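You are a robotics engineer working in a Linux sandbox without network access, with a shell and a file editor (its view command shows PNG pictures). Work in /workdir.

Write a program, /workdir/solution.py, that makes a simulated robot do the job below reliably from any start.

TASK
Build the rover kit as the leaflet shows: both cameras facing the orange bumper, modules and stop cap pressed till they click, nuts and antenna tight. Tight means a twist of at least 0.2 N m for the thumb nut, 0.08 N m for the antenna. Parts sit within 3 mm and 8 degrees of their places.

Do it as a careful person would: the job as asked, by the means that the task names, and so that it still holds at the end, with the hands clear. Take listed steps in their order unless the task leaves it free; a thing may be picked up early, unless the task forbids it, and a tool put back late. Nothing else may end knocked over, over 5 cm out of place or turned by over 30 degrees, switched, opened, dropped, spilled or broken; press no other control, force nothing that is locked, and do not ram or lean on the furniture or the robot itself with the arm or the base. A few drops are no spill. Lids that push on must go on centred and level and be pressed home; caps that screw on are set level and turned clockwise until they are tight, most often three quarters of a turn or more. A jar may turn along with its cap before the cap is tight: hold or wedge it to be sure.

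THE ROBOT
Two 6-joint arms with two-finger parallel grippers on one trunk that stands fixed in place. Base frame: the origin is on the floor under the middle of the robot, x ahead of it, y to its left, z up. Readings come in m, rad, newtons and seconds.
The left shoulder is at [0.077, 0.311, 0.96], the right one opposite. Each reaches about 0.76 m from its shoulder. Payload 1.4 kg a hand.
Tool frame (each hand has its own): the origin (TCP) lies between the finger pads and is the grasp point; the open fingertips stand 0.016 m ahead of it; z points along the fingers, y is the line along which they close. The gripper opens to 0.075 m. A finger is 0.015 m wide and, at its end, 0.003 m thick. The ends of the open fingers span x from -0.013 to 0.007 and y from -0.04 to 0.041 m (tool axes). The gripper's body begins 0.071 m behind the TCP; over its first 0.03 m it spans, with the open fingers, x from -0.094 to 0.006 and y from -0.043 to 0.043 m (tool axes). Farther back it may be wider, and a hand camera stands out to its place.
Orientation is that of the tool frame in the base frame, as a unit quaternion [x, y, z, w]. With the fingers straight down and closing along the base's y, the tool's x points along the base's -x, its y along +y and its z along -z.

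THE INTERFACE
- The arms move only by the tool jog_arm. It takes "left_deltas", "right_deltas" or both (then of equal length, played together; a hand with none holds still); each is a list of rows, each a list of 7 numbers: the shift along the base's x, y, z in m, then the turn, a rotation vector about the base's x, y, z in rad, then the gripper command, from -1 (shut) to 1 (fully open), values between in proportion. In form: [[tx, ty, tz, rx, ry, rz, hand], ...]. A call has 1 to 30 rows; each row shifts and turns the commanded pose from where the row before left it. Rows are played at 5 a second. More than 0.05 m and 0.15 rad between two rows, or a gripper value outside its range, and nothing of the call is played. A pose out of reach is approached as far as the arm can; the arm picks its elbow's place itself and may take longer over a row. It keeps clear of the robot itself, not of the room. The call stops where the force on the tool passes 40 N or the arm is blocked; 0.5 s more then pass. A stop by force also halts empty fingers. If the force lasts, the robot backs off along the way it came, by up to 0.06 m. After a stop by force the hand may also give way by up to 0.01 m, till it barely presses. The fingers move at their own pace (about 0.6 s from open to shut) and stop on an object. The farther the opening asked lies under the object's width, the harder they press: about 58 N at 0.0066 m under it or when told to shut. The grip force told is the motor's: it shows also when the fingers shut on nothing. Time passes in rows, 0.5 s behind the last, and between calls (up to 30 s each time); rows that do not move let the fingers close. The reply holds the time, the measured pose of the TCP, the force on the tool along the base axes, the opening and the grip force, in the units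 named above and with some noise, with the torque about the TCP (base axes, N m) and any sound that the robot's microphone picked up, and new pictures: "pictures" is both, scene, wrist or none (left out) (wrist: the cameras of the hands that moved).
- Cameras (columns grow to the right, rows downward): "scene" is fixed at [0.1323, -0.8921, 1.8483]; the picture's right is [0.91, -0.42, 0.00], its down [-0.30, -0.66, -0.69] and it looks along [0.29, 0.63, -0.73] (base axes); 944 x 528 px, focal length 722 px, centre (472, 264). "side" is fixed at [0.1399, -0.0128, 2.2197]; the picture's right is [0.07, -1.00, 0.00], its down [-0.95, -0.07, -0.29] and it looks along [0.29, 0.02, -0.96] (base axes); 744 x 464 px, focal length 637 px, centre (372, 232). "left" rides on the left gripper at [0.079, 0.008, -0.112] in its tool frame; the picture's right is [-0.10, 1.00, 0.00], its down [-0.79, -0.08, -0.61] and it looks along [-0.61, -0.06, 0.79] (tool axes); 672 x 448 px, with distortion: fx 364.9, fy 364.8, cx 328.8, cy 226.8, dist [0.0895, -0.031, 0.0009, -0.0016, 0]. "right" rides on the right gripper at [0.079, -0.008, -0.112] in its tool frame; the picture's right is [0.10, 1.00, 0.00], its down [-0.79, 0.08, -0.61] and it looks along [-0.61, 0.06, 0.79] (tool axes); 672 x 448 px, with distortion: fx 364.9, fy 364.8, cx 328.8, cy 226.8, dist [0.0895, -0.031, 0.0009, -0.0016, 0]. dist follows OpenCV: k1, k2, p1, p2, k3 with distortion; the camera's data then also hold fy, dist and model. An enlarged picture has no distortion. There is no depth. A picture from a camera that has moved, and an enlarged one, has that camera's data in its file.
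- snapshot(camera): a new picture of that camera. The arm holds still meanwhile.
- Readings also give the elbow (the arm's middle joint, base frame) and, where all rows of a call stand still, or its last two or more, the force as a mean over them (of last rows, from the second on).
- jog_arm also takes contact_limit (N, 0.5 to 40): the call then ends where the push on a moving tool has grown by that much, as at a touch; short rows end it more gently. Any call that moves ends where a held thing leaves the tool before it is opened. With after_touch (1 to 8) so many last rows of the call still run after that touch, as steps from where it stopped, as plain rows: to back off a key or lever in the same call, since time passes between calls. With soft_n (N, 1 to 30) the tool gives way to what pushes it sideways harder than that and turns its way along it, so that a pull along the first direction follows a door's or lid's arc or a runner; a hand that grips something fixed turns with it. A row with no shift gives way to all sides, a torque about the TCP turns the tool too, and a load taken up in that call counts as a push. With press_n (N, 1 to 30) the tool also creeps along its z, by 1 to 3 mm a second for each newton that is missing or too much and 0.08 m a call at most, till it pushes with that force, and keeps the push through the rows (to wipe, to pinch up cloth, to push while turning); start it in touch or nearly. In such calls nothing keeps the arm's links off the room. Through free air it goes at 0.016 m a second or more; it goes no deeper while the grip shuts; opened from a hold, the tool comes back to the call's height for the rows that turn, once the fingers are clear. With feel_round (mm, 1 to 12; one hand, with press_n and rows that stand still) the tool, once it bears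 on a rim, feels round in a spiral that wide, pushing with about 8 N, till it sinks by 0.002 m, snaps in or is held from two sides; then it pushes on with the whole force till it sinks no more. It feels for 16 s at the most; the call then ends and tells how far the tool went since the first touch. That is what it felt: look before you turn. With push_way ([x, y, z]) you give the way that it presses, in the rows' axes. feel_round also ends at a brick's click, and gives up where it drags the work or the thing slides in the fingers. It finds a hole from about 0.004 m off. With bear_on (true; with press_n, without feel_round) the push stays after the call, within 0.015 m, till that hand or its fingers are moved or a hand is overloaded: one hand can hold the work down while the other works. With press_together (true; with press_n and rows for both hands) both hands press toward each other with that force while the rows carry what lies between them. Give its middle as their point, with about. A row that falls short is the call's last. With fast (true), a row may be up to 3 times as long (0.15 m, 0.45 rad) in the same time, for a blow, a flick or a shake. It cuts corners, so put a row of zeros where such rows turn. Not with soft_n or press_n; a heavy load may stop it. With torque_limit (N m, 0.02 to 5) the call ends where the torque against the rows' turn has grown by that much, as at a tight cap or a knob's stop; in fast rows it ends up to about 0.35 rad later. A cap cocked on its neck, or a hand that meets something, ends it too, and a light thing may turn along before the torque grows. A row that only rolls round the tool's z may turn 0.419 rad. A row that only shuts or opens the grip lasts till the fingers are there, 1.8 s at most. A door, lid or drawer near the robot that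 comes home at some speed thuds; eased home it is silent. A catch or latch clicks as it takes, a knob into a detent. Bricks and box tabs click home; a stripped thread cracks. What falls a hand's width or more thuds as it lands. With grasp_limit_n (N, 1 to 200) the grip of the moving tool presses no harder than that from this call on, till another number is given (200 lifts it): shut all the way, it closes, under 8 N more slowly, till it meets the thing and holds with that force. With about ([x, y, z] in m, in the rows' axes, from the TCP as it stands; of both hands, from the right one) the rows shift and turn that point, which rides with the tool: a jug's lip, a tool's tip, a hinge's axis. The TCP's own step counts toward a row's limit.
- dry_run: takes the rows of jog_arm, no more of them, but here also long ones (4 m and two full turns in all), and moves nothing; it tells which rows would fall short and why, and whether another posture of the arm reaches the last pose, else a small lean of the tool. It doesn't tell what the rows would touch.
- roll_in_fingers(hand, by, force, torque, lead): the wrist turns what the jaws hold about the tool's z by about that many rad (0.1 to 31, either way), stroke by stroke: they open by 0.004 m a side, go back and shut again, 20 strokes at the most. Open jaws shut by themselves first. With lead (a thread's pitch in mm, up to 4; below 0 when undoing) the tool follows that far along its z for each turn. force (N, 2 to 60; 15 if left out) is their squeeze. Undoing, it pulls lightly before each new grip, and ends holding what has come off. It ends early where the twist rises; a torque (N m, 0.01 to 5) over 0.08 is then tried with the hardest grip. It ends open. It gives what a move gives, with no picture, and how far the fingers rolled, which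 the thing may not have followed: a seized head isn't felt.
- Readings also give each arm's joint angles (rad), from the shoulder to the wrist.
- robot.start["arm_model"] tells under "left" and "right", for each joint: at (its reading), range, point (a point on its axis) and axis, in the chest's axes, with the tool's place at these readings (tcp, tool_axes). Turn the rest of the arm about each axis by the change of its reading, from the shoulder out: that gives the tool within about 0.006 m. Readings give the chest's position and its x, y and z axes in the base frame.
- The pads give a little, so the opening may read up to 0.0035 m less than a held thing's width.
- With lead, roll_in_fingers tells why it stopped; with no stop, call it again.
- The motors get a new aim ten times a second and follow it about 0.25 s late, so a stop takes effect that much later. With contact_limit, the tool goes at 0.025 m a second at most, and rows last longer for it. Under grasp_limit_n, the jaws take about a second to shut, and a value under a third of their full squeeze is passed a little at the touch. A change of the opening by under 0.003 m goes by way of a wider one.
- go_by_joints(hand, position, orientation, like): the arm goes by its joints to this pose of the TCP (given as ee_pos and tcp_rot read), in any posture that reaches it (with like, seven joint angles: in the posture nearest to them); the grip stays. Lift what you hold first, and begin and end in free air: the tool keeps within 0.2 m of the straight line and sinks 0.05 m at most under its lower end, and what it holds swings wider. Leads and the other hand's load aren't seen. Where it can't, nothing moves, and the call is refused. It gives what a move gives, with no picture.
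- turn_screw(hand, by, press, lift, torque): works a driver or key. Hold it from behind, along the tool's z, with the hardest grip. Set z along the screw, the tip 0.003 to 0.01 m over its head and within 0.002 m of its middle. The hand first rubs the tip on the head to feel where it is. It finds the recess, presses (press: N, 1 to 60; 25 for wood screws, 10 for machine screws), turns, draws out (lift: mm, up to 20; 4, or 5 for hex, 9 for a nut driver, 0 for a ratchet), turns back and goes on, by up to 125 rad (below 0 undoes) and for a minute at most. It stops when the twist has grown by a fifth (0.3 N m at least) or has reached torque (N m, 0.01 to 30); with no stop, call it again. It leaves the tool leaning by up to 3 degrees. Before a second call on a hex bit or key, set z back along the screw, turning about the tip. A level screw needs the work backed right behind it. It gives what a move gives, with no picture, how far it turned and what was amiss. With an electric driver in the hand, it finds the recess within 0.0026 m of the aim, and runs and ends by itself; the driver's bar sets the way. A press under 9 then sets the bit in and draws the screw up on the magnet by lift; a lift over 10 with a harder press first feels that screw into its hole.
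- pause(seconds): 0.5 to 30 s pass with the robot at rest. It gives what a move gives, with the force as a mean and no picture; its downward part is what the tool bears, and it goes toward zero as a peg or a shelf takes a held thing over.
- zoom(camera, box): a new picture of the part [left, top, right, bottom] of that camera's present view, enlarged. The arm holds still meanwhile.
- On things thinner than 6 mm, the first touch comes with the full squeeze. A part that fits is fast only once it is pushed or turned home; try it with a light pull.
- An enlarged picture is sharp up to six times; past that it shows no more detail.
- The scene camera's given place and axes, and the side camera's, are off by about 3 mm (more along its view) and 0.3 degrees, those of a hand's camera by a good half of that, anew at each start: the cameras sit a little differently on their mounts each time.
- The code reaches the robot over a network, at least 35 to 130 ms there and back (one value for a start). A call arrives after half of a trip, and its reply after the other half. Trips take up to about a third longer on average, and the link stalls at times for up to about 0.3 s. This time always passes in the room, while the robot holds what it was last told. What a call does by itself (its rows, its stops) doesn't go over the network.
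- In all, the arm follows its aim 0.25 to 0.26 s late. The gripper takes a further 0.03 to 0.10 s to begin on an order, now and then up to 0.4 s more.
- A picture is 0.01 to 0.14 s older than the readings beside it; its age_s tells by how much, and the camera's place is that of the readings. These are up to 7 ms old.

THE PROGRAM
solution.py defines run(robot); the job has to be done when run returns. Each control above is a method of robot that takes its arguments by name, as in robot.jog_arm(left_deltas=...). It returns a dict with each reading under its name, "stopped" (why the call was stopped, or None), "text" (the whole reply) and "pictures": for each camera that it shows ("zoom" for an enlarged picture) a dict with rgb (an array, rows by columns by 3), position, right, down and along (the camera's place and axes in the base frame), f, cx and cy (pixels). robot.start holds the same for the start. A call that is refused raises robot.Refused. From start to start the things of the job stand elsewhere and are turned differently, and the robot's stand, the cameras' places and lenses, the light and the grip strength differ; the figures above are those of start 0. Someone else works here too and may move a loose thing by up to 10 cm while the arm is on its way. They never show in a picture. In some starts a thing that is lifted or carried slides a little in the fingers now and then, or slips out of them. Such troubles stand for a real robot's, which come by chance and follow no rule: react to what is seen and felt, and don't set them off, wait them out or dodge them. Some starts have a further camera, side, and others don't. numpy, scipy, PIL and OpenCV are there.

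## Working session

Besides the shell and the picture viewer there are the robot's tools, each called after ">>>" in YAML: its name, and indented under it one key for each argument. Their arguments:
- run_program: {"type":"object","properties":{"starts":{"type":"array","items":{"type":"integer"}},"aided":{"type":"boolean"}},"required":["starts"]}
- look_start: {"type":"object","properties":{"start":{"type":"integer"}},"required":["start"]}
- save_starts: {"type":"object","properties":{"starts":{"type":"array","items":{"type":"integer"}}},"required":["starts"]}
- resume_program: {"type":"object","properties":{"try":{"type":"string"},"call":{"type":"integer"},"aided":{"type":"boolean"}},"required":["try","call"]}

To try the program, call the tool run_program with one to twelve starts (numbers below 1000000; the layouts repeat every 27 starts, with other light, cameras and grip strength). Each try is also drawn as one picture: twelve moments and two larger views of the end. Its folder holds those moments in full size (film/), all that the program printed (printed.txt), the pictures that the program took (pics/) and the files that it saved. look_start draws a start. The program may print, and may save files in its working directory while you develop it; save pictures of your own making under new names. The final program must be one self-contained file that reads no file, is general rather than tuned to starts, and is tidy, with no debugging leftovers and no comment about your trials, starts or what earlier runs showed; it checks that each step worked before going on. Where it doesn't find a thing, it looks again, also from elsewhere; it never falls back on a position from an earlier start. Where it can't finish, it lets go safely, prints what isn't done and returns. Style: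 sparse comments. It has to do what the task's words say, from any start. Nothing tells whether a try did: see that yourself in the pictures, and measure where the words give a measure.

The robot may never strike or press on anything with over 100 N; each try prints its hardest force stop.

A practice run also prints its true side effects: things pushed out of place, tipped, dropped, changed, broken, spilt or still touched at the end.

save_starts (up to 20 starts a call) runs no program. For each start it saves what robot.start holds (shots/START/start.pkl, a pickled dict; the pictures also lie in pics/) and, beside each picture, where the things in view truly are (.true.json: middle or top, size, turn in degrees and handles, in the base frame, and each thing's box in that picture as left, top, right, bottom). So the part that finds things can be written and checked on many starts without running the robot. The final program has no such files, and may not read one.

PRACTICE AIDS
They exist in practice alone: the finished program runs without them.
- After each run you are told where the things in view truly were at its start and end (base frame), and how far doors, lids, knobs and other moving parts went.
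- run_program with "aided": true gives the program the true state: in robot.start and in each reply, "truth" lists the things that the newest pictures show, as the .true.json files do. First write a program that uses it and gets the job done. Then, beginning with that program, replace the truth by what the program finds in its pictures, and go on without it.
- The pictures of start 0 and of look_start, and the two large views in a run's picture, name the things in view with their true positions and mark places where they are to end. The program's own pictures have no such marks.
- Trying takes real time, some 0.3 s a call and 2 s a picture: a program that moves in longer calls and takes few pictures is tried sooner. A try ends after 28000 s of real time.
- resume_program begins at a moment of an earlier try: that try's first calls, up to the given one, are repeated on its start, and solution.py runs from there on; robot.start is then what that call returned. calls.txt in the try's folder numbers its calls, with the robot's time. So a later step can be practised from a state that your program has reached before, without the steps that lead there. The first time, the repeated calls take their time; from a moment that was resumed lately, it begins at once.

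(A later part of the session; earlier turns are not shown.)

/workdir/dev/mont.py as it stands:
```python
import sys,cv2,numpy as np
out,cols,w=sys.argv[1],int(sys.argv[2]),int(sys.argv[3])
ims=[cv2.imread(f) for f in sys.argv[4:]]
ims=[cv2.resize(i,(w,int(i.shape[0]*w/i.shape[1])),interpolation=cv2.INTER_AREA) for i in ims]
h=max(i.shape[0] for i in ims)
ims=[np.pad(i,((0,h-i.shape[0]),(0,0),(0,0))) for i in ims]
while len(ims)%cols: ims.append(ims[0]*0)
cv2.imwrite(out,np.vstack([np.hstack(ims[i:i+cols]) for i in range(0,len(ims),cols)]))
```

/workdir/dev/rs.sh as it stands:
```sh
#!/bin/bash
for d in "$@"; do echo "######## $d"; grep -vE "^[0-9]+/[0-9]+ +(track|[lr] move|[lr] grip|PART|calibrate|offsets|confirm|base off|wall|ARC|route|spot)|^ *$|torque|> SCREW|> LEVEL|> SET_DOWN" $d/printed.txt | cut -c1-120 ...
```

```bash
cd /workdir; for s in $(seq 114 125); do echo "=== $s"; grep -vE "^[0-9]+/[0-9]+ +(track|[lr] move|[lr] grip|PART|calibrate|offsets|confirm|base off|wall|ARC|route|spot|paint|inspect|PLAN|ELBOW)|^ *$|torque|> SCREW|> LEVEL|> SET_DOWN|> RELAY|> INSPECT stereo camera True|heard: (snap|click)" runs/034_start$s/printed.txt | cut -c1-150 | sed -E 's/^[0-9]+\/[0-9]+ +//; s/==== checkpoint ([0-9]+) (...).*/|\1/' | tr '\n' ' '; echo; done; grep -c . /tmp/mock_{0..26}.txt | tr '\n' ' '; grep -l "Stopped\|CRASH" /tmp/mock_{0..26}.txt; pgrep -f mock.py
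```

```text
=== 114
> REVIEW > REVIEW |1 |2 |3 |4 |5 |6 |7 |8 > TAP |9 |10 > DRAG |11 |12 |13 |14 |15 |16 |17 |18 > TAP |19 |20 |21 the mast is not where it was > RECOVER > REVIEW The rover is built. ==== checkpoint end 
=== 115
> REVIEW > REVIEW |1 |2 |3 >> jog_arm [] stopped in row 8 (left hand): the held thing left the tool; the commanded pose is now the measured one the battery slipped out > RECOVER > REVIEW > INSPECT battery True at 509 267 753 head -75 lean 1 |4 |5 |6 |7 |8 > TAP |9 |10 > DRAG |11 |12 |13 |14 |15 |16 |17 |18 > TAP |19 |20 |21 The rover is built. ==== checkpoint end 
=== 116
> REVIEW > REVIEW |1 |2 |3 |4 |5 |6 |7 |8 |9 |10 > DRAG |11 |12 |13 |14 |15 |16 |17 |18 > TAP >> jog_arm [] stopped in row 3 (right hand): the arm was blocked (hand on something outside); the commanded pose is now the measured one |19 |20 |21 The rover is built. ==== checkpoint end 
=== 117
> REVIEW > REVIEW |1 |2 |3 |4 |5 |6 |7 |8 |9 |10 > DRAG |11 |12 |13 |14 |15 >> jog_arm [] stopped in row 8 (right hand): the held thing left the tool; the commanded pose is now the measured one the nut slipped out > RECOVER > REVIEW > FIND > ASKEW > INSPECT nut True at 542 -252 752 head -9 lean 90 askew True  at 543 -244 752 yaw -9 lean 90 > INSPECT nut True at 542 -251 752 head -9 lean 90 > TUMBLE 0.84 right w 25 pick z [0.02, 0.14, -0.99] put z [0.79, 0.03, -0.61] y [-0.04, 1.0, 0.0] at [ 442.1 -284.1  759.6] lean 90 -> 30 0.2s > INSPECT nut True at 443 -283 748 head 92 lean 0 |16 |17 |18 > TAP |19 |20 |21 The rover is built. ==== checkpoint end 
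=== 118
> REVIEW > REVIEW > FIND |1 |2 |3 |4 |5 |6 |7 |8 |9 |10 > DRAG the computer is not where it was > RECOVER > REVIEW > INSPECT computer True at 613 401 753 head -88 lean 0 > DRAG > INSPECT computer True at 602 387 753 head -77 lean 0 > DRAG > INSPECT computer True at 568 398 753 head -60 lean 0 |11 |12 |13 |14 |15 |16 |17 |18 > TAP |19 |20 |21 The rover is built. ==== checkpoint end 
=== 119
> REVIEW > REVIEW |1 |2 |3 |4 |5 |6 |7 |8 > TAP |9 |10 > DRAG > DRAG > DRAG |11 |12 |13 |14 |15 |16 |17 |18 > TAP |19 |20 |21 The rover is built. ==== checkpoint end 
=== 120
> REVIEW > REVIEW |1 |2 |3 |4 |5 |6 |7 |8 |9 |10 > DRAG |11 |12 |13 |14 |15 |16 |17 |18 > TAP |19 |20 |21 The rover is built. ==== checkpoint end 
=== 121
> REVIEW > REVIEW |1 |2 |3 the battery is not where it was > RECOVER > REVIEW > INSPECT battery True at 538 228 753 head -77 lean 0 |4 |5 |6 |7 |8 > TAP |9 |10 > DRAG >> jog_arm [] stopped in row 11 (left hand): the held thing left the tool; the commanded pose is now the measured one the computer slipped out > RECOVER > REVIEW > INSPECT computer True at 598 239 753 head -51 lean 0 |11 |12 |13 |14 >> jog_arm [] stopped in row 8 (right hand): the held thing left the tool; the commanded pose is now the measured one the top deck slipped out > RECOVER > REVIEW |15 |16 >> jog_arm [] stopped in row 9 (right hand): the held thing left the tool; the commanded pose is now the measured one the nut slipped out > RECOVER > REVIEW > INSPECT nut True at 571 -287 748 head -90 lean 0 |17 |18 > TAP |19 >> jog_arm ['right hand out of reach, approached as far as the arm can: row 1 (row 1: the arm is stretched; short by 0.005 m and 0.035 rad) |20 |21 The rover is built. ==== checkpoint end 
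=== 122
> REVIEW > REVIEW |1 |2 |3 |4 |5 |6 |7 |8 > TAP |9 |10 > DRAG > DRAG |11 |12 |13 |14 |15 |16 |17 |18 > TAP |19 |20 |21 The rover is built. ==== checkpoint end 
=== 123
> REVIEW > REVIEW |1 |2 |3 |4 |5 |6 |7 |8 > TAP |9 |10 > DRAG > DRAG |11 |12 |13 |14 |15 |16 |17 |18 > TAP |19 |20 |21 The rover is built. ==== checkpoint end 
=== 124
> REVIEW > REVIEW > FIND |1 |2 |3 |4 |5 |6 |7 |8 > TAP |9 |10 > DRAG |11 |12 |13 |14 |15 |16 |17 |18 > TAP |19 |20 |21 The rover is built. ==== checkpoint end 
=== 125
> REVIEW > REVIEW |1 |2 |3 |4 |5 |6 |7 |8 > INSPECT stereo camera False at 430 -266 753 head -89 lean 0 |9 |10 > DRAG > DRAG |11 |12 |13 |14 |15 |16 |17 |18 > TAP |19 |20 |21 The rover is built. ==== checkpoint end 
/tmp/mock_0.txt:158 /tmp/mock_1.txt:120 /tmp/mock_2.txt:143 /tmp/mock_4.txt:169 /tmp/mock_5.txt:164 /tmp/mock_6.txt:156 /tmp/mock_7.txt:151 /tmp/mock_8.txt:160 /tmp/mock_9.txt:157 /tmp/mock_10.txt:170 /tmp/mock_11.txt:160 /tmp/mock_12.txt:157 /tmp/mock_13.txt:162 /tmp/mock_14.txt:164 /tmp/mock_15.txt:136 /tmp/mock_16.txt:158 /tmp/mock_18.txt:167 /tmp/mock_20.txt:169 /tmp/mock_22.txt:157 /tmp/mock_23.txt:164 /tmp/mock_24.txt:164 /tmp/mock_25.txt:164 /tmp/mock_26.txt:163 grep: /tmp/mock_3.txt: No such file or directory
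grep: /tmp/mock_17.txt: No such file or directory
grep: /tmp/mock_19.txt: No such file or directory
grep: /tmp/mock_21.txt: No such file or directory
grep: /tmp/mock_3.txt: No such file or directory
grep: /tmp/mock_17.txt: No such file or directory
grep: /tmp/mock_19.txt: No such file or directory
grep: /tmp/mock_21.txt: No such file or directory
```

```bash
cd /workdir; python3 dev/mont.py /tmp/m.jpg 4 480 runs/034_start1{14,15,16,17,18,19,20,21,22,23,24,25}/end_scene.jpg
```

```text
(no output)
```

View /tmp/m.jpg

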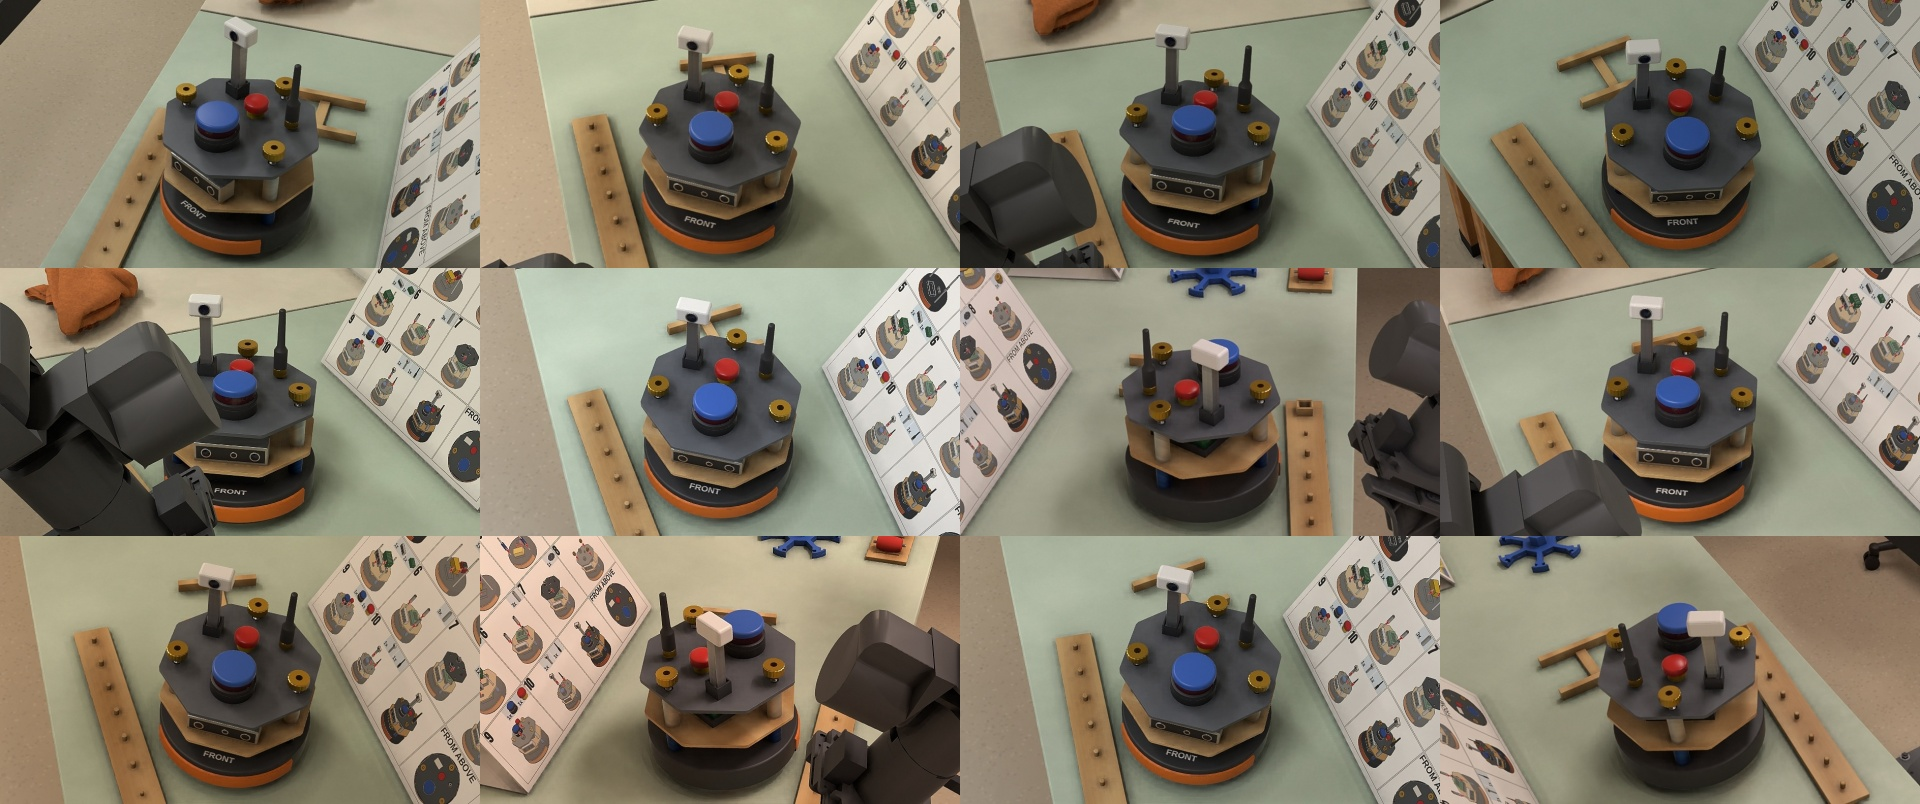

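```bash
cd /workdir; grep -B6 -A8 "the mast is not where" runs/034_start114/printed.txt | cut -c1-200; echo; grep -B8 -A6 "arm was blocked" runs/034_start116/printed.txt | cut -c1-200; echo; grep -h -B2 "INSPECT stereo" runs/034_start*/printed.txt | grep inspect | cut -c1-200; echo; grep -B6 -A8 "out of reach" runs/034_start121/printed.txt | cut -c1-220; echo; grep -B8 -A8 "computer is not where" runs/034_start118/printed.txt | cut -c1-200
```

```text
746/1150     l grip w 29.9 0.0
747/1151     l move n 4 err 0.1 0.0 -0.8 0.0 0.1 0.0 w 29.9 e -15
747/1151 ELBOW -40 l move/align
747/1151 ==== checkpoint 21 mast
747/1151 PLAN mast 0.96 left tilt 48 head -88 0.1s
751/1162   track v[751] x4 all 0.58 mast 0.58/112 | moved -1.0 -0.3 0.0 -0.0 -0.0 0.2
the mast is not where it was
751/1162 > RECOVER
754/1173 > REVIEW
759/1174   spotfit v[759] x4 all 0.48 base 0.77/86 rack 0.23/246 mast 0.67/136 0.67 | moved -0.1 -0.0 -0.4 0.4 0.1 1.2
759/1174     paint spot v759 0.95
759/1174   spot mast None True
759/1174 PLAN mast 0.96 left tilt 48 head -87 0.0s
762/1184   track v[762] x1 all 0.69 mast 0.69/103 | moved 0.1 -0.4 0.2 -0.3 -0.1 -0.1
763/1185     l move n 2 err -2.0 1.1 -0.6 0.3 0.2 -0.0 w 35.8 e -33

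575/807     r move n 4 err 1.6 -0.5 -0.6 -0.2 0.1 -0.3 w 41.1 e -53
578/808   track v[577, 578] x1 all 0.78 stop  0.82/96 | moved 0.4 0.4 2.3 0.2 -0.3 -0.0 | off -0.0 -0.1 0.1 -0.2 0.2 -0.1
578/808 > TAP
580/812     r move n 2 err -0.6 1.0 0.5 0.1 0.0 0.3 w 8.7 e -39
581/813     r move n 4 err 1.1 0.6 -1.3 -0.0 -0.0 -0.1 push [ 0.  0. -2.] F [-6.6, -3.1, 1.1] M [0.04, -0.07, 0.02] w 8.7 e -39
582/815     r move n 3 err -0.7 -0.2 -1.5 -0.2 0.1 0.1 push [ 0  0 -4] F [2.9, 1.6, 4.0] M [-0.02, 0.01, 0.0] w 8.7 e -38
583/816     r move n 3 err -1.0 -0.2 -2.4 -0.2 0.2 0.1 push [ 0  0 -6] F [1.6, -0.2, 5.4] M [0.0, -0.06, -0.01] w 8.7 e -38
584/817     r move n 3 err -1.6 -0.6 -3.6 -0.4 0.5 0.1 push [ 0  0 -8] F [1.0, 0.5, 8.2] M [0.02, -0.05, 0.0] w 8.7 e -38
585/819    >> jog_arm [] stopped in row 3 (right hand): the arm was blocked (hand on something outside); the commanded pose is now the measured one
585/819     r move n 3 err 3.7 3.1 6.6 1.2 -1.5 -0.1 push [  0   0 -10] F [0.3, 0.9, -1.5] M [0.07, -0.08, -0.02] w 8.7 e -38
586/820     r move n 2 err -2.9 -1.9 -4.3 -0.7 1.1 -0.0 push [0 0 0] F [0.0, 0.4, 0.0] M [0.04, -0.04, 0.0] w 8.7 e -38
587/821    >> jog_arm ['heard: snap'] 
587/821     r move n 4 err -7.3 -4.5 -13.2 -1.6 2.4 0.0 w 8.7 e -42
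588/822     r move n 1 err -2.3 -0.9 -4.8 -0.6 1.0 0.0 w 8.7 e -43
590/823   track v[590] x1 all 0.79 stop  0.83/56 | moved 0.0 -0.1 0.1 0.1 -0.1 0.1 | off -0.1 -0.2 0.2 -0.1 0.1 -0.1

244/315   inspect v244 [0 l0 h-90] 0.78+0.0+2.0 [1 l0 h90] 0.51+1.3+0.0
256/334   inspect v256 [0 l0 h-105] 0.77+0.0+2.0 [1 l0 h75] 0.60+0.0+0.0
239/322   inspect v239 [0 l0 h-76] 0.76+0.0+2.0 [1 l0 h104] 0.73+0.0+0.0
244/320   inspect v244 [0 l0 h-81] 0.77+1.0+2.0 [1 l0 h99] 0.68+0.0+0.0
249/312   inspect v249 [0 l0 h-61] 0.79+1.0+2.0 [1 l0 h119] 0.75+0.0+0.0
231/323   inspect v231 [0 l0 h-87] 0.76+0.0+1.0 [1 l0 h93] 0.73+0.0+0.0
228/305   inspect v228 [0 l0 h-96] 0.68+0.0+2.0 [1 l0 h84] 0.62+0.0+0.0
240/311   inspect v240 [0 l0 h-96] 0.78+0.0+2.0 [1 l0 h84] 0.76+0.0+0.0
230/305   inspect v230 [0 l0 h-64] 0.77+0.0+2.0 [1 l0 h116] 0.75+0.0+0.0
255/340   inspect v255 [0 l0 h-82] 0.75+0.0+2.0 [1 l0 h98] 0.71+0.0+0.0
233/294   inspect v233 [0 l0 h-91] 0.79+0.0+2.0 [1 l0 h89] 0.74+0.0+0.0
233/275   inspect v233 [0 l0 h-89] 0.64+0.0+2.0 [1 l0 h91] 0.46+0.0+0.0

667/949     r move n 3 err 0.4 -0.5 0.3 0.3 1.6 0.1 w 67.8 e -30
668/950     r move n 1 err 1.2 -1.5 0.6 0.0 1.3 -0.1 w 67.8 e -30
669/951     r move n 1 err 1.0 0.2 0.2 0.0 1.4 -0.0 w 67.8 e -30
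670/952     r grip w 52.5 52.5
671/954     r move n 4 err -0.9 0.2 -2.4 0.1 1.7 0.0 w 52.5 e -33
675/961   track v[674, 675] x10 all 0.60 lidar 0.59/259 | moved -2.7 0.2 -3.6 -1.4 0.3 0.2 | off -8.4 -1.5 16.2 -4.1 3.3 0.4
676/966    >> jog_arm ['right hand out of reach, approached as far as the arm can: row 1 (row 1: the arm is stretched; short by 0.005 m and 0.035 rad)'] 
677/967     r move n 2 err -5.0 2.2 7.2 -3.5 2.2 0.5 w 52.5 e -71
679/967   track v[678, 679] x2 all 0.74 lidar 0.69/259 | moved 1.2 -0.4 -0.2 0.6 -0.4 -0.1 | off -4.6 -0.1 23.9 -2.8 1.8 0.5
680/970     r move n 2 err 4.8 3.8 19.2 1.5 -2.8 -0.4 w 52.5 e -49
683/972   track v[682, 683] x1 all 0.74 lidar 0.73/253 nut 0.46/18 | moved -2.2 -1.9 -7.7 -0.4 1.2 -0.0 | off 4.1 2.7 28.7 1.1 -1.6 -0.4
684/973     r move n 3 err 0.5 -0.5 -0.1 -0.1 -0.1 -0.1 w 52.5 e -50
687/974   track v[686, 687] x1 all 0.75 base 0.81/15 lidar 0.71/266 | moved -0.0 -0.3 -0.2 0.1 -0.0 -0.0 | off 0.4 -0.8 16.6 -0.0 -0.1 -0.1
688/978     r move n 16 err -0.2 -0.4 -8.0 -0.1 0.8 0.2 push [ 0.   0.  -1.4] F [1.4, 1.1, 0.4] M [-0.02, 0.04, -0.06] w 52.5 e -48
689/980     r move n 3 err 0.0 -1.0 1.2 -0.2 -0.0 -0.2 push [ 0  0 -2] F [-3.2, -2.2, -0.7] M [0.03, -0.05, 0.01] w 52.5 e -45

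336/449 > DRAG
339/457   track v[339] x4 all 0.71 compu 0.71/57 | moved -34.2 -39.6 0.0 0.0 -0.0 -3.3
340/460     l move n 8 err -0.4 1.1 -2.3 0.2 -0.1 0.2 w 40.7 e -21
341/462     l move n 3 err -1.4 0.2 -0.4 -0.1 0.6 0.0 push [ 0  0 -4] F [4.8, 0.7, 3.9] M [0.01, 0.07, 0.03] w 40.3 e -22
342/464     l move n 10 err -6.8 -6.0 -0.4 -0.7 1.5 -0.7 push [-2.5  0.4 -4. ] F [1.9, -0.1, 4.6] M [-0.11, -0.12, -0.08] w 40.7 e -28
343/465     l move n 2 err 2.3 -2.8 1.2 -0.0 -0.2 -0.3 push [0 0 0] F [4.6, 0.3, -1.2] M [-0.02, -0.03, -0.08] w 40.7 e -29
344/467     l move n 6 err -0.3 -0.4 -0.8 0.3 0.1 -0.0 w 40.7 e -32
346/468   track v[346] x4 all 0.39 compu 0.39/135 | moved 0.0 0.0 0.0 0.0 0.0 0.0
the computer is not where it was
346/468 > RECOVER
348/477 > REVIEW
353/478   confirm computer scene True at 613 401 740 yaw -88 | v353:0.88/121
354/478   spotfit v[354] x1 all 0.82 base 0.81/122 compu 0.88/121 0.88 | moved 0.0 0.0 -0.0 0.0 0.0 -0.0
354/478     paint spot v354 0.87
354/478   spot computer None True
358/485   inspect v358 [0 l0 h-88] 0.87+1.0+1.0 [1 l0 h-88] 0.87+1.0+1.0 [4 l180 h-88] 0.87+0.0+0.0 [2 l90 h-88] 0.44+0.0+1.0 [3 l90 h-89] 0.44+0.0+0.0
358/485 > INSPECT computer True at 613 401 753 head -88 lean 0
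```

```bash
cd /workdir; for s in $(seq 114 125); do echo -n "$s: "; sed -n '/checkpoint 18/,/checkpoint 19/p' runs/034_start$s/printed.txt | sed -n '/> TAP/,$p' | grep -E "push|heard|blocked" | sed -E 's/.*push \[ *[-0-9.]+ +[-0-9.]+ +([-0-9.]+) *\] F \[[^,]*, [^,]*, ([^]]*)\].*/\1:\2/; s/.*heard: ([a-z]+).*/*\1/; s/.*blocked.*/BLOCK/' | tr '\n' ' '; echo; done
```

```text
114: -2.:1.2 -4:3.1 -6:5.6 -8:6.8 *snap -10:0.7 0:0.0 
115: -2.:1.4 -4:4.4 -6:4.7 -8:7.3 *snap -10:0.1 0:-0.5 
116: -2.:1.1 -4:4.0 -6:5.4 -8:8.2 BLOCK -10:-1.5 0:0.0 *snap 
117: *snap -2.:1.9 0:-0.4 
118: -2.:3.3 -4:4.1 -6:5.6 -8:6.8 *snap -10:0.6 0:-0.1 
119: -2.:1.2 -4:2.7 -6:4.7 -8:6.2 *snap -10:8.2 0:0.5 
120: -2.:2.0 -4:3.6 -6:5.1 -8:7.5 *snap -10:9.2 0:-0.4 
121: -2.:1.6 -4:3.0 -6:4.8 -8:7.3 *snap -10:0.1 0:0.0 
122: *snap -2.:0.7 0:-1.1 
123: *snap -2.:0.1 0:0.3 
124: -2.:3.0 -4:2.4 -6:6.1 -8:6.8 *snap -10:-0.7 0:0.1 
125: -2.:2.7 -4:4.5 -6:4.0 -8:7.7 -10:7.5 *snap -12:9.5 0:-1.6 
```

```bash
cd /workdir; cat src/d_arm.py; grep -h -A5 "blocked" runs/02[4-9]_start*/printed.txt | cut -c1-170 | head -60
```

```text
# ---------------------------------------------------------------- the arms

# With all joints at zero the upper arm stands upright and the fingers point ahead.
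JOINT_STEPS = np.array([[0, 0, 0], [0.02, 0, 0], [0, 0, 0.264], [0.245, 0, 0.06], [0.0739, 0, 0], [0, 0, 0]])
JOINT_AXES = np.array([[0, 0, 1], [0, 1, 0], [0, 1, 0], [0, 1, 0], [0, 0, 1], [1, 0, 0]], float)
AHEAD = np.array([[0, 0, 1], [0, 1, 0], [-1, 0, 0]], float)
WRIST = np.array([-0.044, 0, -0.1664])
LOWEST = np.array([-1.6, -1.535, -1.25, -1.535, -1.535, -2.059])
HIGHEST = np.array([1.6, 2.059, 1.483, 1.535, 1.535, 2.059])
STIFFNESS = np.array([80, 80, 80, 10, 10, 10.0])
FRICTION = np.array([2.0, 7.2, 4.5, 4.4, 3.2, 3.0]) * 1e-3
FLEX = np.array([0, 1.0, 0.5, 4.5, 8.5, 0]) * 1e-3
OFFSETS = np.array([8, 8, 10, 32, 28, 65]) * 1e-3
USUAL = np.array([0, 0.75, -0.3, 1.12, 0, 0])
PLAY = 2.1e-3
OPEN = 0.075
MOST_OFF = spread(8, 12, 1.5, 1.5)
LIMBS = (Model().box(0, 0, 80, 90, -40, 305, FINGER, ''),
         Model().hull([(x, y, z + h) for x, z in ((-40, 20), (275, 60)) for y in (-35, 35) for h in (-35, 35)], FINGER),
         Model().box(38, 0, 135, 70, -30, 75, FINGER, ''))


def aim(heading, tilt, roll=0.0):
    """Tool orientation: fingers tilted from straight down toward a heading, then rolled."""
    return turn((0, 0, heading)) @ turn((0, np.pi / 2 - tilt, 0)) @ AHEAD @ turn((0, 0, roll))


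def links(q):
    """The frame of each link at its joint, from the arm's root."""
    T, frames = np.eye(4), []
    for step, axis, angle in zip(JOINT_STEPS, JOINT_AXES, q):
        T = T @ pose(step, turn(axis * angle))
        frames.append(T)
    return np.array(frames)


def forward(q):
    """The tool's pose, and each joint's point and axis."""
    frames = links(q)
    return frames[-1] @ pose(-AHEAD @ WRIST, AHEAD), frames[:, :3, 3], np.einsum('nij,nj->ni', frames[:, :3, :3], JOINT_AXES)


def jacobian(q):
    T, points, axes = forward(q)
    return np.vstack([np.cross(axes, T[:3, 3] - points).T, axes.T])


def inverse(T):
    """Joint angles with the elbow up; it is straight for a pose out of reach."""
    w = apply(T, WRIST)
    heading = np.arctan2(w[1], w[0])
    R = turn((0, 0, -heading)) @ T[:3, :3] @ AHEAD.T
    pitch, side = np.arctan2(-R[2, 0], R[0, 0]), np.arcsin(np.clip(R[1, 0], -1, 1))
    pitch += 2 * np.pi * (pitch < -np.pi / 2)
    r, z = np.hypot(w[0], w[1]) - 0.02 - 0.0739 * np.cos(pitch), w[2] + 0.0739 * np.sin(pitch)
    upper, fore = 0.264, np.hypot(0.245, 0.06)
    c = (r * r + z * z - upper ** 2 - fore ** 2) / (2 * upper * fore)
    bend = np.arccos(np.clip(c, -1, 1))
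    shoulder = np.arctan2(r, z) - np.arctan2(fore * np.sin(bend), upper + fore * np.cos(bend))
    elbow = bend - np.arctan2(0.245, 0.06)
    return np.array([heading, shoulder, elbow, pitch - shoulder - elbow, side, np.arctan2(-R[1, 2], R[1, 1])])


def sag(q):
    T, points, axes = forward(q)
    return FLEX * (np.cross(apply(T, (-0.035, 0, -0.1)) - points, -7.85 * UP) * axes).sum(1)


def gap(A, B):
    """The shift and the rotation vector, in base axes, that lead from one pose to another."""
    return np.r_[B[:3, 3] - A[:3, 3], rotvec(B[:3, :3] @ A[:3, :3].T)]


def displaced(T, d):
    return pose(T[:3, 3] + d[:3], turn(d[3:]) @ T[:3, :3])


def steps(A, B, step, angle=0.12):
    d = gap(A, B)
    n = int(max(1, np.ceil(np.linalg.norm(d[:3]) / step), np.ceil(np.linalg.norm(d[3:]) / angle)))
    return [between(A, B, (i + 1) / n) for i in range(n)]


class Flange(Frame):
    """The tool's place by the joints; its errors are the joints' offsets."""

    def __init__(self, root):
        super().__init__(parent=root)
        self.offsets = np.zeros(6)

    def bend(self, angles):
        self.angles = angles
        self.local = forward(angles + self.offsets)[0]
        self.gain = adjoint(pose(R=self.local[:3, :3].T)) @ jacobian(angles + self.offsets)

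    def nudge(self, d):
        self.offsets = self.offsets + d
        self.bend(self.angles)


class Hand:
    def __init__(self, side, start, belief):
        self.side, self.belief, self.sign = side, belief, 1 if side == 'left' else -1
        self.origin = pose(np.array(start['chest position']) + (0.06, 0.3 * self.sign, 0))
        self.root = Frame(self.origin.copy())
        self.flange = Flange(self.root)
        self.tool = Body('gripper', None, parent=self.flange)
        self.q, self.play, self.held, self.span = None, 0.0, None, 0.0
        self.note(start)
        self.mount = inv(self.origin @ forward(self.q)[0]) @ camera_pose(start['pictures'][side])
        self.camera = Frame(self.mount.copy(), self.tool)
        self.grip = OPEN
        self.stopped()
        self.mistrust(1)
        belief.loosen(self.camera, spread(1.5, 1.5, 0.18, 0.18))
        belief.loosen(self.tool, spread(0.4, 0.4, 0.12, 0.12))

    @property
    def T(self):
        return self.tool.T

    def mistrust(self, scale):
        """Allows for offsets in the joints. They turn the tool, but hardly shift it in the usual posture."""
        A = np.diag(OFFSETS * (1, 1, 1, scale, scale, scale ** 0.5))
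        self.belief.widen([self.root, self.flange], np.vstack([-jacobian(USUAL)[:3] @ A, np.zeros((3, 6)), A]))
        self.belief.loosen(self.root, spread(2.5 * scale, 2 * scale, 0.5, 0.2), axes=self.origin @ pose(forward(USUAL)[0][:3, 3]))

    def note(self, reply):
        """Takes in the readings; the pose refines the coarser joint angles."""
        def read(name):
            return np.array(reply[f'{self.side}_{name}'])

        q = read('joint angles')[[0, 1, 3, 4, 5, 6]] - (0, 0, np.pi / 2, 0, np.pi / 2, 0)
        q *= (-self.sign, 1, 1, 1, self.sign, -self.sign)
        weight = np.array([5, 5, 5, 0.4, 0.4, 0.4])
        J = weight[:, None] * jacobian(q)
        d = gap(self.origin @ forward(q)[0], pose(read('ee_pos'), Rotation.from_quat(read('tcp_rot')).as_matrix()))
        self.moved(q + np.linalg.solve(J.T @ J + np.eye(6), J.T @ (weight * d)))
        self.width = float(read('grip_width'))
        self.tool.model = gripper_model(round(self.width, 3))

    def moved(self, q):
        if self.q is not None:
            self.play = np.clip(self.play - (q - self.q)[0], -PLAY, PLAY)
            way = np.abs(q - self.q).max()
            if way > 0.003:
                keep = np.exp(-way / 0.6)
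                self.tool.local = twist(keep * untwist(self.tool.local))
                self.belief.loosen(self.tool, np.sqrt(1 - keep ** 2) * spread(0.5, 0.5, 0.12, 0.12), keep)
                self.belief.loosen(self.tool, np.r_[np.zeros(5), 0.3 * PLAY], axes=self.origin)
        self.q = q
        self.flange.bend(q + sag(q) + (self.play, 0, 0, 0, 0, 0))

    def joints(self, T):
        """The joint angles that truly put the tool there, and the room left to their limits."""
        true = inverse(inv(self.root.T) @ T @ inv(self.tool.local))
        q = true - self.flange.offsets
        q = q - sag(q)
        return q, min((q - LOWEST).min(), (HIGHEST - q).min(), true[2] - LOWEST[2]) - 0.02

    def shape(self, T=None, width=None):
        """The arm and what it holds as solids: as it stands, or with the tool at T."""
        q = self.q if T is None else self.joints(T)[0]
        T = self.T if T is None else T
        bodies = [Body('gripper', gripper_model(round(self.width if width is None else width, 3)), T)]
        bodies += [Body('limb', m, self.origin @ frame) for m, frame in zip(LIMBS, links(q)[1:])]
        return bodies + ([Body(self.held.name, self.held.model, T @ self.held.local)] if self.held else [])

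    def orders(self, path, push=None, paced=True):
        """Poses to command along a path, ahead of it by friction, by play and by what loads (force, torque) bend."""
        last, play, orders = self.q + (self.play, 0, 0, 0, 0, 0), self.play, []
        for T, load in zip(path, np.broadcast_to(0.0 if push is None else push, (len(path), 6))):
            q = self.joints(T)[0]
            if self.held:
                weight = 9.81 * MASS[self.held.name] * UP
                load = load + np.r_[weight, np.cross(apply(T @ self.held.local, self.held.model.middle) - T[:3, 3], weight)]
            self.lead = np.clip(self.lead + (q - last) / 0.001, -1, 1)
            play = np.clip(play - (q - last)[0] * PLAY / 0.001, -PLAY, PLAY)
            self.aimed = q - (play, 0, 0, 0, 0, 0)
            ahead = self.aimed + self.lead * FRICTION + jacobian(q).T @ load / STIFFNESS
            # An outstretched arm sways if its elbow has to hurry.
            n = 1 + int(paced * abs(q - last)[2] / np.interp(min(q[2], last[2]), (-0.85, -0.2), (0.055, 0.25)))
            orders += [displaced(forward(ahead + (last - q) * i / n)[0], -self.offset) for i in range(n)][::-1]
            last = q
        return orders

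    def rows(self, orders):
        """Rows for a list of poses to command; a number among them sets the grip."""
        rows = []
        for order in orders:
            if np.isscalar(order):
                self.grip, order = order, self.order
            d = gap(self.order, order)
            n = int(max(1, np.ceil(np.linalg.norm(d[:3]) / 0.0495), np.ceil(np.linalg.norm(d[3:]) / 0.148)))
            rows += [[*map(float, d / n), float(np.clip(2 * self.grip / OPEN - 1, -1, 1))]] * n
            self.order = order
        return rows

    def learn(self):
        """After a move through free air: how far the tool comes to rest off its orders."""
        miss = gap(forward(self.aimed)[0], forward(self.q)[0])
        self.offset = np.clip(self.offset + np.interp(self.q[2], (-1.05, -0.75), (0.15, 0.45)) * miss, -MOST_OFF, MOST_OFF)

    def stopped(self):
        self.order, self.offset, self.lead = forward(self.q)[0], np.zeros(6), np.zeros(6)
941/2226    >> jog_arm ['heard: snap'] stopped in row 3 (right hand): the arm was blocked (hand on something outside); the commanded pose is now the measured one
941/2226     r move n 3 err 4.1 2.3 6.4 1.2 -1.5 0.1 push [  0   0 -10] F [0.1, 0.4, 0.3] M [0.05, -0.08, 0.0] w 8.0 e -41
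942/2227     r move n 2 err -2.6 -1.8 -3.3 -0.6 0.9 -0.0 push [0 0 0] F [0.0, -0.9, -0.1] M [0.04, -0.08, 0.0] w 8.0 e -41
943/2228     r move n 4 err -6.5 -4.2 -11.0 -1.4 2.2 -0.0 w 8.0 e -47
945/2230   track v[945] x1 all 0.80 stop  0.82/57 | moved -0.3 -0.1 -0.9 0.1 -0.1 0.0 | off -0.5 -0.2 -0.8 0.1 -0.0 0.1
945/2230 ELBOW -47 r move/rise
--
908/2097    >> jog_arm ['heard: snap'] stopped in row 3 (right hand): the arm was blocked (hand on something outside); the commanded pose is now the measured one
908/2097     r move n 3 err 4.0 3.6 6.3 1.2 -1.5 -0.0 push [  0   0 -10] F [0.3, 1.0, -0.3] M [0.06, -0.07, 0.03] w 8.2 e -32
909/2098     r move n 2 err -2.1 -1.4 -2.8 -0.5 0.8 -0.0 push [0 0 0] F [0.8, 0.7, 0.2] M [0.05, -0.09, -0.01] w 8.2 e -32
910/2099     r move n 4 err -6.0 -3.6 -9.9 -1.3 2.1 0.0 w 8.2 e -36
912/2100   track v[912] x1 all 0.77 stop  0.82/55 | moved 0.0 0.3 0.0 0.0 -0.0 0.0 | off 0.0 -0.2 0.1 -0.1 0.2 -0.1
912/2100 ELBOW -42 r move/align
--
924/2046    >> jog_arm ['heard: snap'] stopped in row 3 (right hand): the arm was blocked (hand on something outside); the commanded pose is now the measured one
924/2046     r move n 3 err 3.2 1.4 6.8 0.9 -1.3 -0.0 push [  0   0 -10] F [-0.3, -0.3, -0.5] M [0.05, -0.07, -0.02] w 8.2 e -34
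925/2047     r move n 2 err -2.1 -1.7 -3.4 -0.6 0.8 -0.1 push [0 0 0] F [-1.5, -0.8, -0.4] M [0.03, -0.1, 0.0] w 8.2 e -34
926/2048     r move n 4 err -6.0 -4.5 -10.5 -1.3 2.2 -0.0 w 8.2 e -39
928/2049   track v[928] x1 all 0.77 stop  0.81/56 | moved -0.3 -0.4 0.1 0.0 -0.0 0.0 | off -0.5 -0.4 0.2 -0.1 0.0 0.1
928/2049 ELBOW -47 r move/rise
--
980/2254    >> jog_arm ['heard: snap'] stopped in row 3 (right hand): the arm was blocked (hand on something outside); the commanded pose is now the measured one
980/2254     r move n 3 err 3.7 2.9 6.2 1.2 -1.3 -0.2 push [  0   0 -10] F [0.9, -0.1, -0.3] M [0.04, -0.08, 0.01] w 8.1 e -35
981/2255     r move n 2 err -1.7 -1.1 -2.5 -0.4 0.6 -0.0 push [0 0 0] F [-0.1, -0.1, -0.4] M [0.07, -0.07, -0.01] w 8.1 e -35
982/2256     r move n 4 err -5.7 -3.9 -11.0 -1.3 2.0 -0.0 w 8.1 e -39
984/2257   track v[984] x1 all 0.79 stop  0.81/56 | moved -0.1 0.1 0.1 0.0 -0.1 0.0 | off -0.6 -0.1 0.2 -0.1 0.0 -0.1
984/2257 ELBOW -44 r relax/enter
```

```bash
cd /workdir; cat dev/t62.py; sed -n 1,60p dev/tail.py
```

```text
exec(open('/workdir/dev/t47.py').read().split("if __name__")[0])
import sys
for d in sys.argv[1:]:
    s=int(d.split('start')[1])
    if not os.path.exists('/workdir/shots/%d'%s): s=s%27
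    out={'left':[],'right':[]}
    for f in sorted(glob.glob(d+'/ck_*.pkl')):
        rig,tag=loadck(f,s)[:2]
        for h in rig.hands:
            g=gap(forward(h.q)[0],h.order)
            out[h.side].append('%s:%.0f,%.0f,%.0f/%.0f'%(f[-7:-4],*(g[:3]*1000),np.linalg.norm(g[3:])/DEG))
    for k in out: print(d[-8:],k[0],' '.join(out[k]))

# ======== development helpers
import sys, traceback, pickle, time, base64, zlib
np.set_printoptions(precision=1,suppress=True,linewidth=200)
DBG=dict(calls=0,n=0,log=[],t=0,quiet=False)
def draw(view,edges,gamma=0.7):
    im=(255*(view.rgb/255.)**gamma).astype(np.uint8)
    for e in edges:
        if e.view is not view or not len(e): continue
        for uv,w in zip(e.place(),e.support()):
            cv2.circle(im,tuple(int(x) for x in uv*16),12,(0,255,255) if w>0.4 else (255,0,255),-1,cv2.LINE_AA,4)
    return im
def mm(d): return ' '.join('%.1f'%x for x in np.r_[d[:3]/MM,d[3:]/DEG])
def say(*a): print('%d/%.0f'%(DBG['calls'],DBG['t']),*a)
_fit=fit
def fit(belief,views,bodies,scene,*a,**k):
    edges=_fit(belief,views,bodies,scene,*a,**k); DBG['edges']=edges; DBG.setdefault('fits',[]).append(([draw(v,edges) for v in views],views,edges,[support(edges,b) for b in bodies],list(bodies),support(edges)[0]))
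    return edges
def save_fit(part=None,share=None):
    fits=DBG.pop('fits',[])
    if not fits: return ''
    ims,views,edges,sup,bodies,whole=fits[-1] if part is None else min(fits,key=lambda f:abs(min(f[3][f[4].index(part)][0],f[5]+0.25)-share/FAINT.get(part.name,1)))
    for im,v in zip(ims,views):
        if v.frame.parent is not None: im=im[::-1,::-1]
        cv2.imwrite('v%04d.jpg'%v.number,im[...,::-1],[cv2.IMWRITE_JPEG_QUALITY,85])
    return 'v%s x%d all %.2f '%([v.number for v in views],len(fits),whole)+' '.join('%s %.2f/%d'%(b.name[:5],*s) for b,s in zip(bodies,sup) if s[1]>12 and (b is part or b.name=='base' or s[0]<0.5))
class Spy:
    def __init__(s,robot): s.robot=robot; s.start=robot.start; s.Refused=robot.Refused
    def __getattr__(s,name):
        def call(**k):
            t0=time.time(); r=getattr(s.robot,name)(**k); W=DBG.setdefault('wall',{}); W[name]=W.get(name,0)+time.time()-t0; DBG['calls']+=1; DBG['t']=r.get('time',DBG['t'])
            if name!='zoom': DBG['reply']=r
            extra=[l for l in r.get('text','').split('\n') if l.startswith('heard') or 'out of reach' in l or (name!='zoom' and l and l.split(':')[0] not in r and not l.startswith('stops so far'))]
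            if extra or r.get('stopped'): say('   >>',name,extra,r.get('stopped') or '')
            return r
        return call
def wrap_method(cls,name,before=None,after=None):
    f=getattr(cls,name)
    def g(self,*a,**k):
        x=before(self,*a,**k) if before else None
        r=f(self,*a,**k)
        if after: after(self,r,x,*a,**k)
        return r
    setattr(cls,name,g)
def _number(self,r,x,*a): r.number=DBG['calls']
wrap_method(Rig,'picture',after=_number)
def _track(self,r,x,hands,part,*a,**k):
    s=DBG.get('seat'); say('  track',save_fit(part,r),'| moved',mm(gap(x,part.T)),*(('deck %.1f'%(rotvec(self.loose_deck(part).local[:3,:3])[0]/DEG),) if self.loose_deck(part) else ()),*(('| off',mm(gap(s.T,part.T))) if s is not None and np.linalg.norm(gap(s.T,part.T)[:2])<0.03 else ()))
wrap_method(Finder,'track',lambda self,hands,part,*a,**k:(DBG.pop('fits',0),part.T)[1],_track)
wrap_method(Finder,'spot',after=lambda self,r,x,part,places,hand=None:say('  spot',part.name,hand and hand.side,r))
def _confirm(self,r,x,part,camera,*a):
    fits=DBG.pop('fits',[]); t=[]
    for ims,views,edges,sup,bodies,whole in fits:
        v=views[0]; sh=support(edges) if False else (sum(a*b for a,b in sup)/max(1,sum(b for a,b in sup)),sum(b for a,b in sup)); t.append((sh[0],v.number,sh[1],ims[0]))
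    for n in {x[1] for x in t}: cv2.imwrite('v%04d.jpg'%n,max((x for x in t if x[1]==n),key=lambda x:x[0])[3][...,::-1],[cv2.IMWRITE_JPEG_QUALITY,85])
    say('  confirm',part.name,camera,r,'at %.0f %.0f %.0f yaw %.0f |'%(*(part.T[:3,3]*1000),yaw_of(part.T)/DEG),' '.join('v%d:%.2f/%d'%(x[1],x[0],x[2]) for x in t))
wrap_method(Finder,'confirm',lambda *a:DBG.pop('fits',0),_confirm)
def _cal(self,r,x,hand):
    for ims,views,edges,sup,bodies,whole in DBG.pop('fits',[]):
        cv2.imwrite('v%04d.jpg'%views[0].number,ims[0][::-1,::-1,::-1]); say('  calibrate',hand.side,'v%d'%views[0].number,' '.join('%s %.2f/%d'%(b.name[:5],*s) for b,s in zip(bodies,sup) if s[1]>25))
```

```bash
cd /workdir; ls shots | tr '\n' ' '; sed -i 's/if not os.path.exists(.\/workdir\/shots\/%d.%s): s=s%27/if not os.path.exists("\/workdir\/shots\/%d"%s): s=0/' dev/t62.py; sed -i "s/g=gap(forward(h.q)\[0\],h.order)/g=h.offset/; s/'%s:%.0f,%.0f,%.0f\/%.0f'%(f\[-7:-4\],/'%.0f,%.0f,%.0f\/%.1f'%(/" dev/t62.py; OMP_NUM_THREADS=1 python3 dev/t62.py runs/034_start1{14,15,16,17,21} 2>&1 | cut -c1-420; grep -A12 "left the tool" runs/034_start121/printed.txt | grep -v "spot\|confirm" | cut -c1-150 | head -50
```

```text
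0 1 10 101 11 113 12 13 14 15 16 17 18 19 2 20 21 22 23 24 25 26 27 28 29 3 30 31 32 33 34 35 36 37 38 39 4 40 41 42 43 45 47 5 50 51 52 53 54 55 56 58 59 6 64 7 72 73 74 77 8 85 86 9 start114 l -0,1,-0/0.1 0,0,-0/0.1 -1,-0,-3/0.2 -1,0,-2/0.0 -0,0,-0/0.2 -0,-0,-0/0.3 -0,-0,-1/0.3 -0,-0,1/0.2 0,0,0/0.3 -1,-2,1/0.3 -2,-1,-1/0.2 -1,-2,-2/0.2 -1,-1,-1/0.2 -0,-1,-0/0.3 -0,-1,-0/0.2 -2,-1,-1/0.1 -1,-1,-1/0.1 -1,-1,-1/0.2 -2,-2,-1/0.1 -2,-2,-1/0.1 0,0,-0/0.0 -1,-0,-1/0.2
start114 r 1,-0,-0/0.2 0,-0,1/0.2 -0,0,0/0.3 -1,0,1/0.2 -1,1,-1/0.3 0,1,-1/0.2 0,1,-1/0.2 -0,0,-0/0.3 -0,0,-1/0.3 -1,0,-1/0.3 -2,0,-1/0.3 -2,0,-1/0.3 -1,0,-1/0.3 -1,0,-0/0.2 -1,0,-1/0.3 -1,1,0/0.2 -1,1,1/0.2 -1,1,0/0.3 -4,-3,-6/1.8 -7,-3,-11/2.1 -7,-4,-12/2.0 -6,-4,-12/1.5
start115 l 0,0,-1/0.2 -1,0,-1/0.2 1,1,1/0.4 0,1,-1/0.6 0,2,-1/0.5 1,2,-1/0.5 1,2,-1/0.5 1,1,0/0.4 1,2,-0/0.4 0,1,0/0.4 0,2,-2/0.3 0,2,-2/0.4 1,2,-2/0.4 1,2,-1/0.2 1,1,-1/0.2 0,2,-4/0.5 0,1,-4/0.4 0,1,-3/0.3 0,1,-3/0.3 2,0,-2/0.3 -0,-0,-1/0.1 -1,1,-1/0.2
start115 r -1,-0,-1/0.2 -1,-0,0/0.2 -1,-0,-1/0.2 0,0,-0/0.4 -0,1,-2/0.5 -0,1,-2/0.5 1,1,-0/0.4 1,1,1/0.3 -0,-0,1/0.4 1,0,1/0.2 0,0,1/0.3 0,0,1/0.3 1,-1,-0/0.4 1,-1,2/0.4 0,0,1/0.4 1,-1,1/0.5 0,-1,-0/0.6 0,-1,-0/0.5 -5,-4,-9/1.8 -7,-6,-11/2.1 -8,-5,-12/2.0 -8,-4,-12/1.6
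start116 l -0,0,1/0.1 -1,0,-1/0.2 -0,0,-0/0.3 -1,1,-1/0.2 -1,1,-1/0.3 -1,1,-1/0.2 -1,2,-1/0.2 -0,1,1/0.2 0,1,0/0.2 -1,2,0/0.2 -1,1,-0/0.3 0,-0,0/0.2 0,1,-0/0.3 0,1,-1/0.3 0,1,-0/0.3 -1,1,-1/0.2 0,-1,1/0.2 -0,2,-0/0.4 -0,2,-0/0.4 -1,3,-1/0.5 -0,-0,-1/0.1 -1,0,-1/0.3
start116 r 1,-0,-0/0.2 -0,-0,0/0.0 0,-0,0/0.0 0,-0,0/0.0 1,-1,-1/0.2 0,-0,-1/0.1 1,1,-1/0.1 1,-0,-1/0.1 -0,0,1/0.1 0,1,0/0.1 -0,-0,0/0.1 -0,-0,1/0.1 -0,-0,-2/0.3 0,-2,-1/0.3 1,-0,-2/0.3 1,-1,1/0.2 0,-0,-2/0.6 1,-1,-0/0.2 -5,-2,-8/1.8 -6,-5,-12/1.9 -6,-6,-12/2.1 -6,-6,-12/1.6
start117 l -0,1,0/0.2 -0,-0,0/0.2 -1,-0,-1/0.2 -1,-0,-1/0.4 -1,-1,-1/0.2 1,1,-2/0.2 0,0,-1/0.2 1,-1,-0/0.2 2,-0,-1/0.2 0,0,-1/0.2 2,-1,-0/0.2 1,-1,-1/0.4 1,1,-1/0.3 3,-0,-0/0.1 2,-1,-1/0.1 2,-2,-0/0.3 2,-1,-1/0.3 3,-2,1/0.1 3,-2,1/0.1 2,-3,1/0.2 -0,-0,-1/0.0 1,1,-2/0.2
start117 r 1,0,-1/0.2 1,0,0/0.2 0,-0,0/0.2 0,-0,0/0.2 -0,0,-2/0.4 -0,-1,-2/0.3 -0,-1,-1/0.3 0,-1,-2/0.2 -0,-0,0/0.1 -0,-1,-2/0.2 -0,-1,-2/0.2 -0,-1,-2/0.2 0,-2,-3/0.2 0,-2,-3/0.2 -1,-2,-3/0.1 1,-2,-3/0.4 -0,-2,-3/0.6 1,-3,-3/0.7 1,-3,-2/0.4 -0,-1,-2/0.6 0,-2,-2/0.4 1,-2,-3/0.3
start121 l -1,1,-0/0.1 -1,1,-0/0.3 -1,1,-1/0.2 -1,0,-1/0.3 -0,-0,-1/0.1 -1,-0,-1/0.2 0,0,-1/0.2 0,-1,1/0.2 -1,-0,-1/0.3 -1,-0,-1/0.2 -2,4,-6/1.1 -1,5,-4/0.9 -2,4,-5/0.9 -2,5,-5/1.0 -0,3,-6/1.3 0,4,-7/1.5 0,3,-7/1.5 0,3,-7/1.7 -1,2,-8/1.8 -1,2,-8/1.8 -0,0,-0/0.1 -1,1,-1/0.2
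start121 r 0,0,0/0.2 -1,-0,-1/0.2 -0,1,-1/0.2 -0,-0,-2/0.3 0,0,-1/0.2 1,0,-0/0.2 0,0,-1/0.2 -0,-0,-0/0.2 0,0,-2/0.3 -0,0,-1/0.3 3,0,-5/0.5 3,0,-5/0.5 3,1,-4/0.5 3,1,-4/0.5 -1,1,-1/0.2 0,-0,-1/0.2 -1,-1,-1/0.6 -2,-2,-3/0.7 -5,-3,-7/1.9 2,2,5/1.1 3,-1,7/1.0 3,-0,8/1.1
344/486    >> jog_arm [] stopped in row 11 (left hand): the held thing left the tool; the commanded pose is now the measured one
the computer slipped out
345/487 > RECOVER
347/498 > REVIEW
357/505   inspect v357 [0 l0 h-51] 0.85+1.0+1.0 [1 l0 h-51] 0.85+1.0+1.0 [4 l180 h-51] 0.85+0.0+0.0 [3 l90 h-52] 0.40+0.0+0.0 [2 l90 h-52] 0.40-0.3-0.
357/505 > INSPECT computer True at 598 239 753 head -51 lean 0
357/505 PLAN computer 1.00 left tilt 44 head -51 0.0s
360/511   track v[360] x1 all 0.67 base 0.50/175 compu 0.82/116 | moved 0.9 0.0 0.1 0.1 0.0 0.2
361/512     l move n 2 err -0.8 0.4 -1.7 0.3 0.3 -0.0 w 63.9 e -7
--
468/661    >> jog_arm [] stopped in row 8 (right hand): the held thing left the tool; the commanded pose is now the measured one
the top deck slipped out
469/663 > RECOVER
471/672 > REVIEW
477/673 PLAN top deck 0.92 right tilt 52 head 1 0.1s
480/681   track v[480] x1 all 0.78 base 0.77/78 top d 0.81/307 | moved -0.0 0.3 0.1 0.0 0.0 -0.1
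481/682     r move n 2 err -0.2 -0.4 -0.9 -0.2 0.1 0.0 w 42.3 e 10
482/684     r move n 3 err -0.7 0.5 -0.1 -0.0 -0.1 0.1 w 42.3 e 10
483/684     r grip w 27.0 53.0
--
554/787    >> jog_arm [] stopped in row 9 (right hand): the held thing left the tool; the commanded pose is now the measured one
the nut slipped out
555/788 > RECOVER
558/801 > REVIEW
568/808   inspect v568 [13 l0 h-90] 0.77+0.0+0.0 [0 l0 h-90] 0.77+0.0+0.0 [3 l90 h-41] 0.48+0.0+0.0 [8 l90 h111] 0.48+0.0+0.0 [7 l90 h91] 0.48+0.0+0.0
568/808 > INSPECT nut True at 571 -287 748 head -90 lean 0
568/808 PLAN nut 0.58 right tilt 55 head 1 0.4s
571/814   track v[571] x1 all 0.78 nut 0.76/65 | moved -0.5 0.2 -0.0 0.0 -0.0 -0.0
572/816     r move n 2 err -1.2 0.3 -0.5 0.1 0.2 0.2 w 39.9 e 25
```

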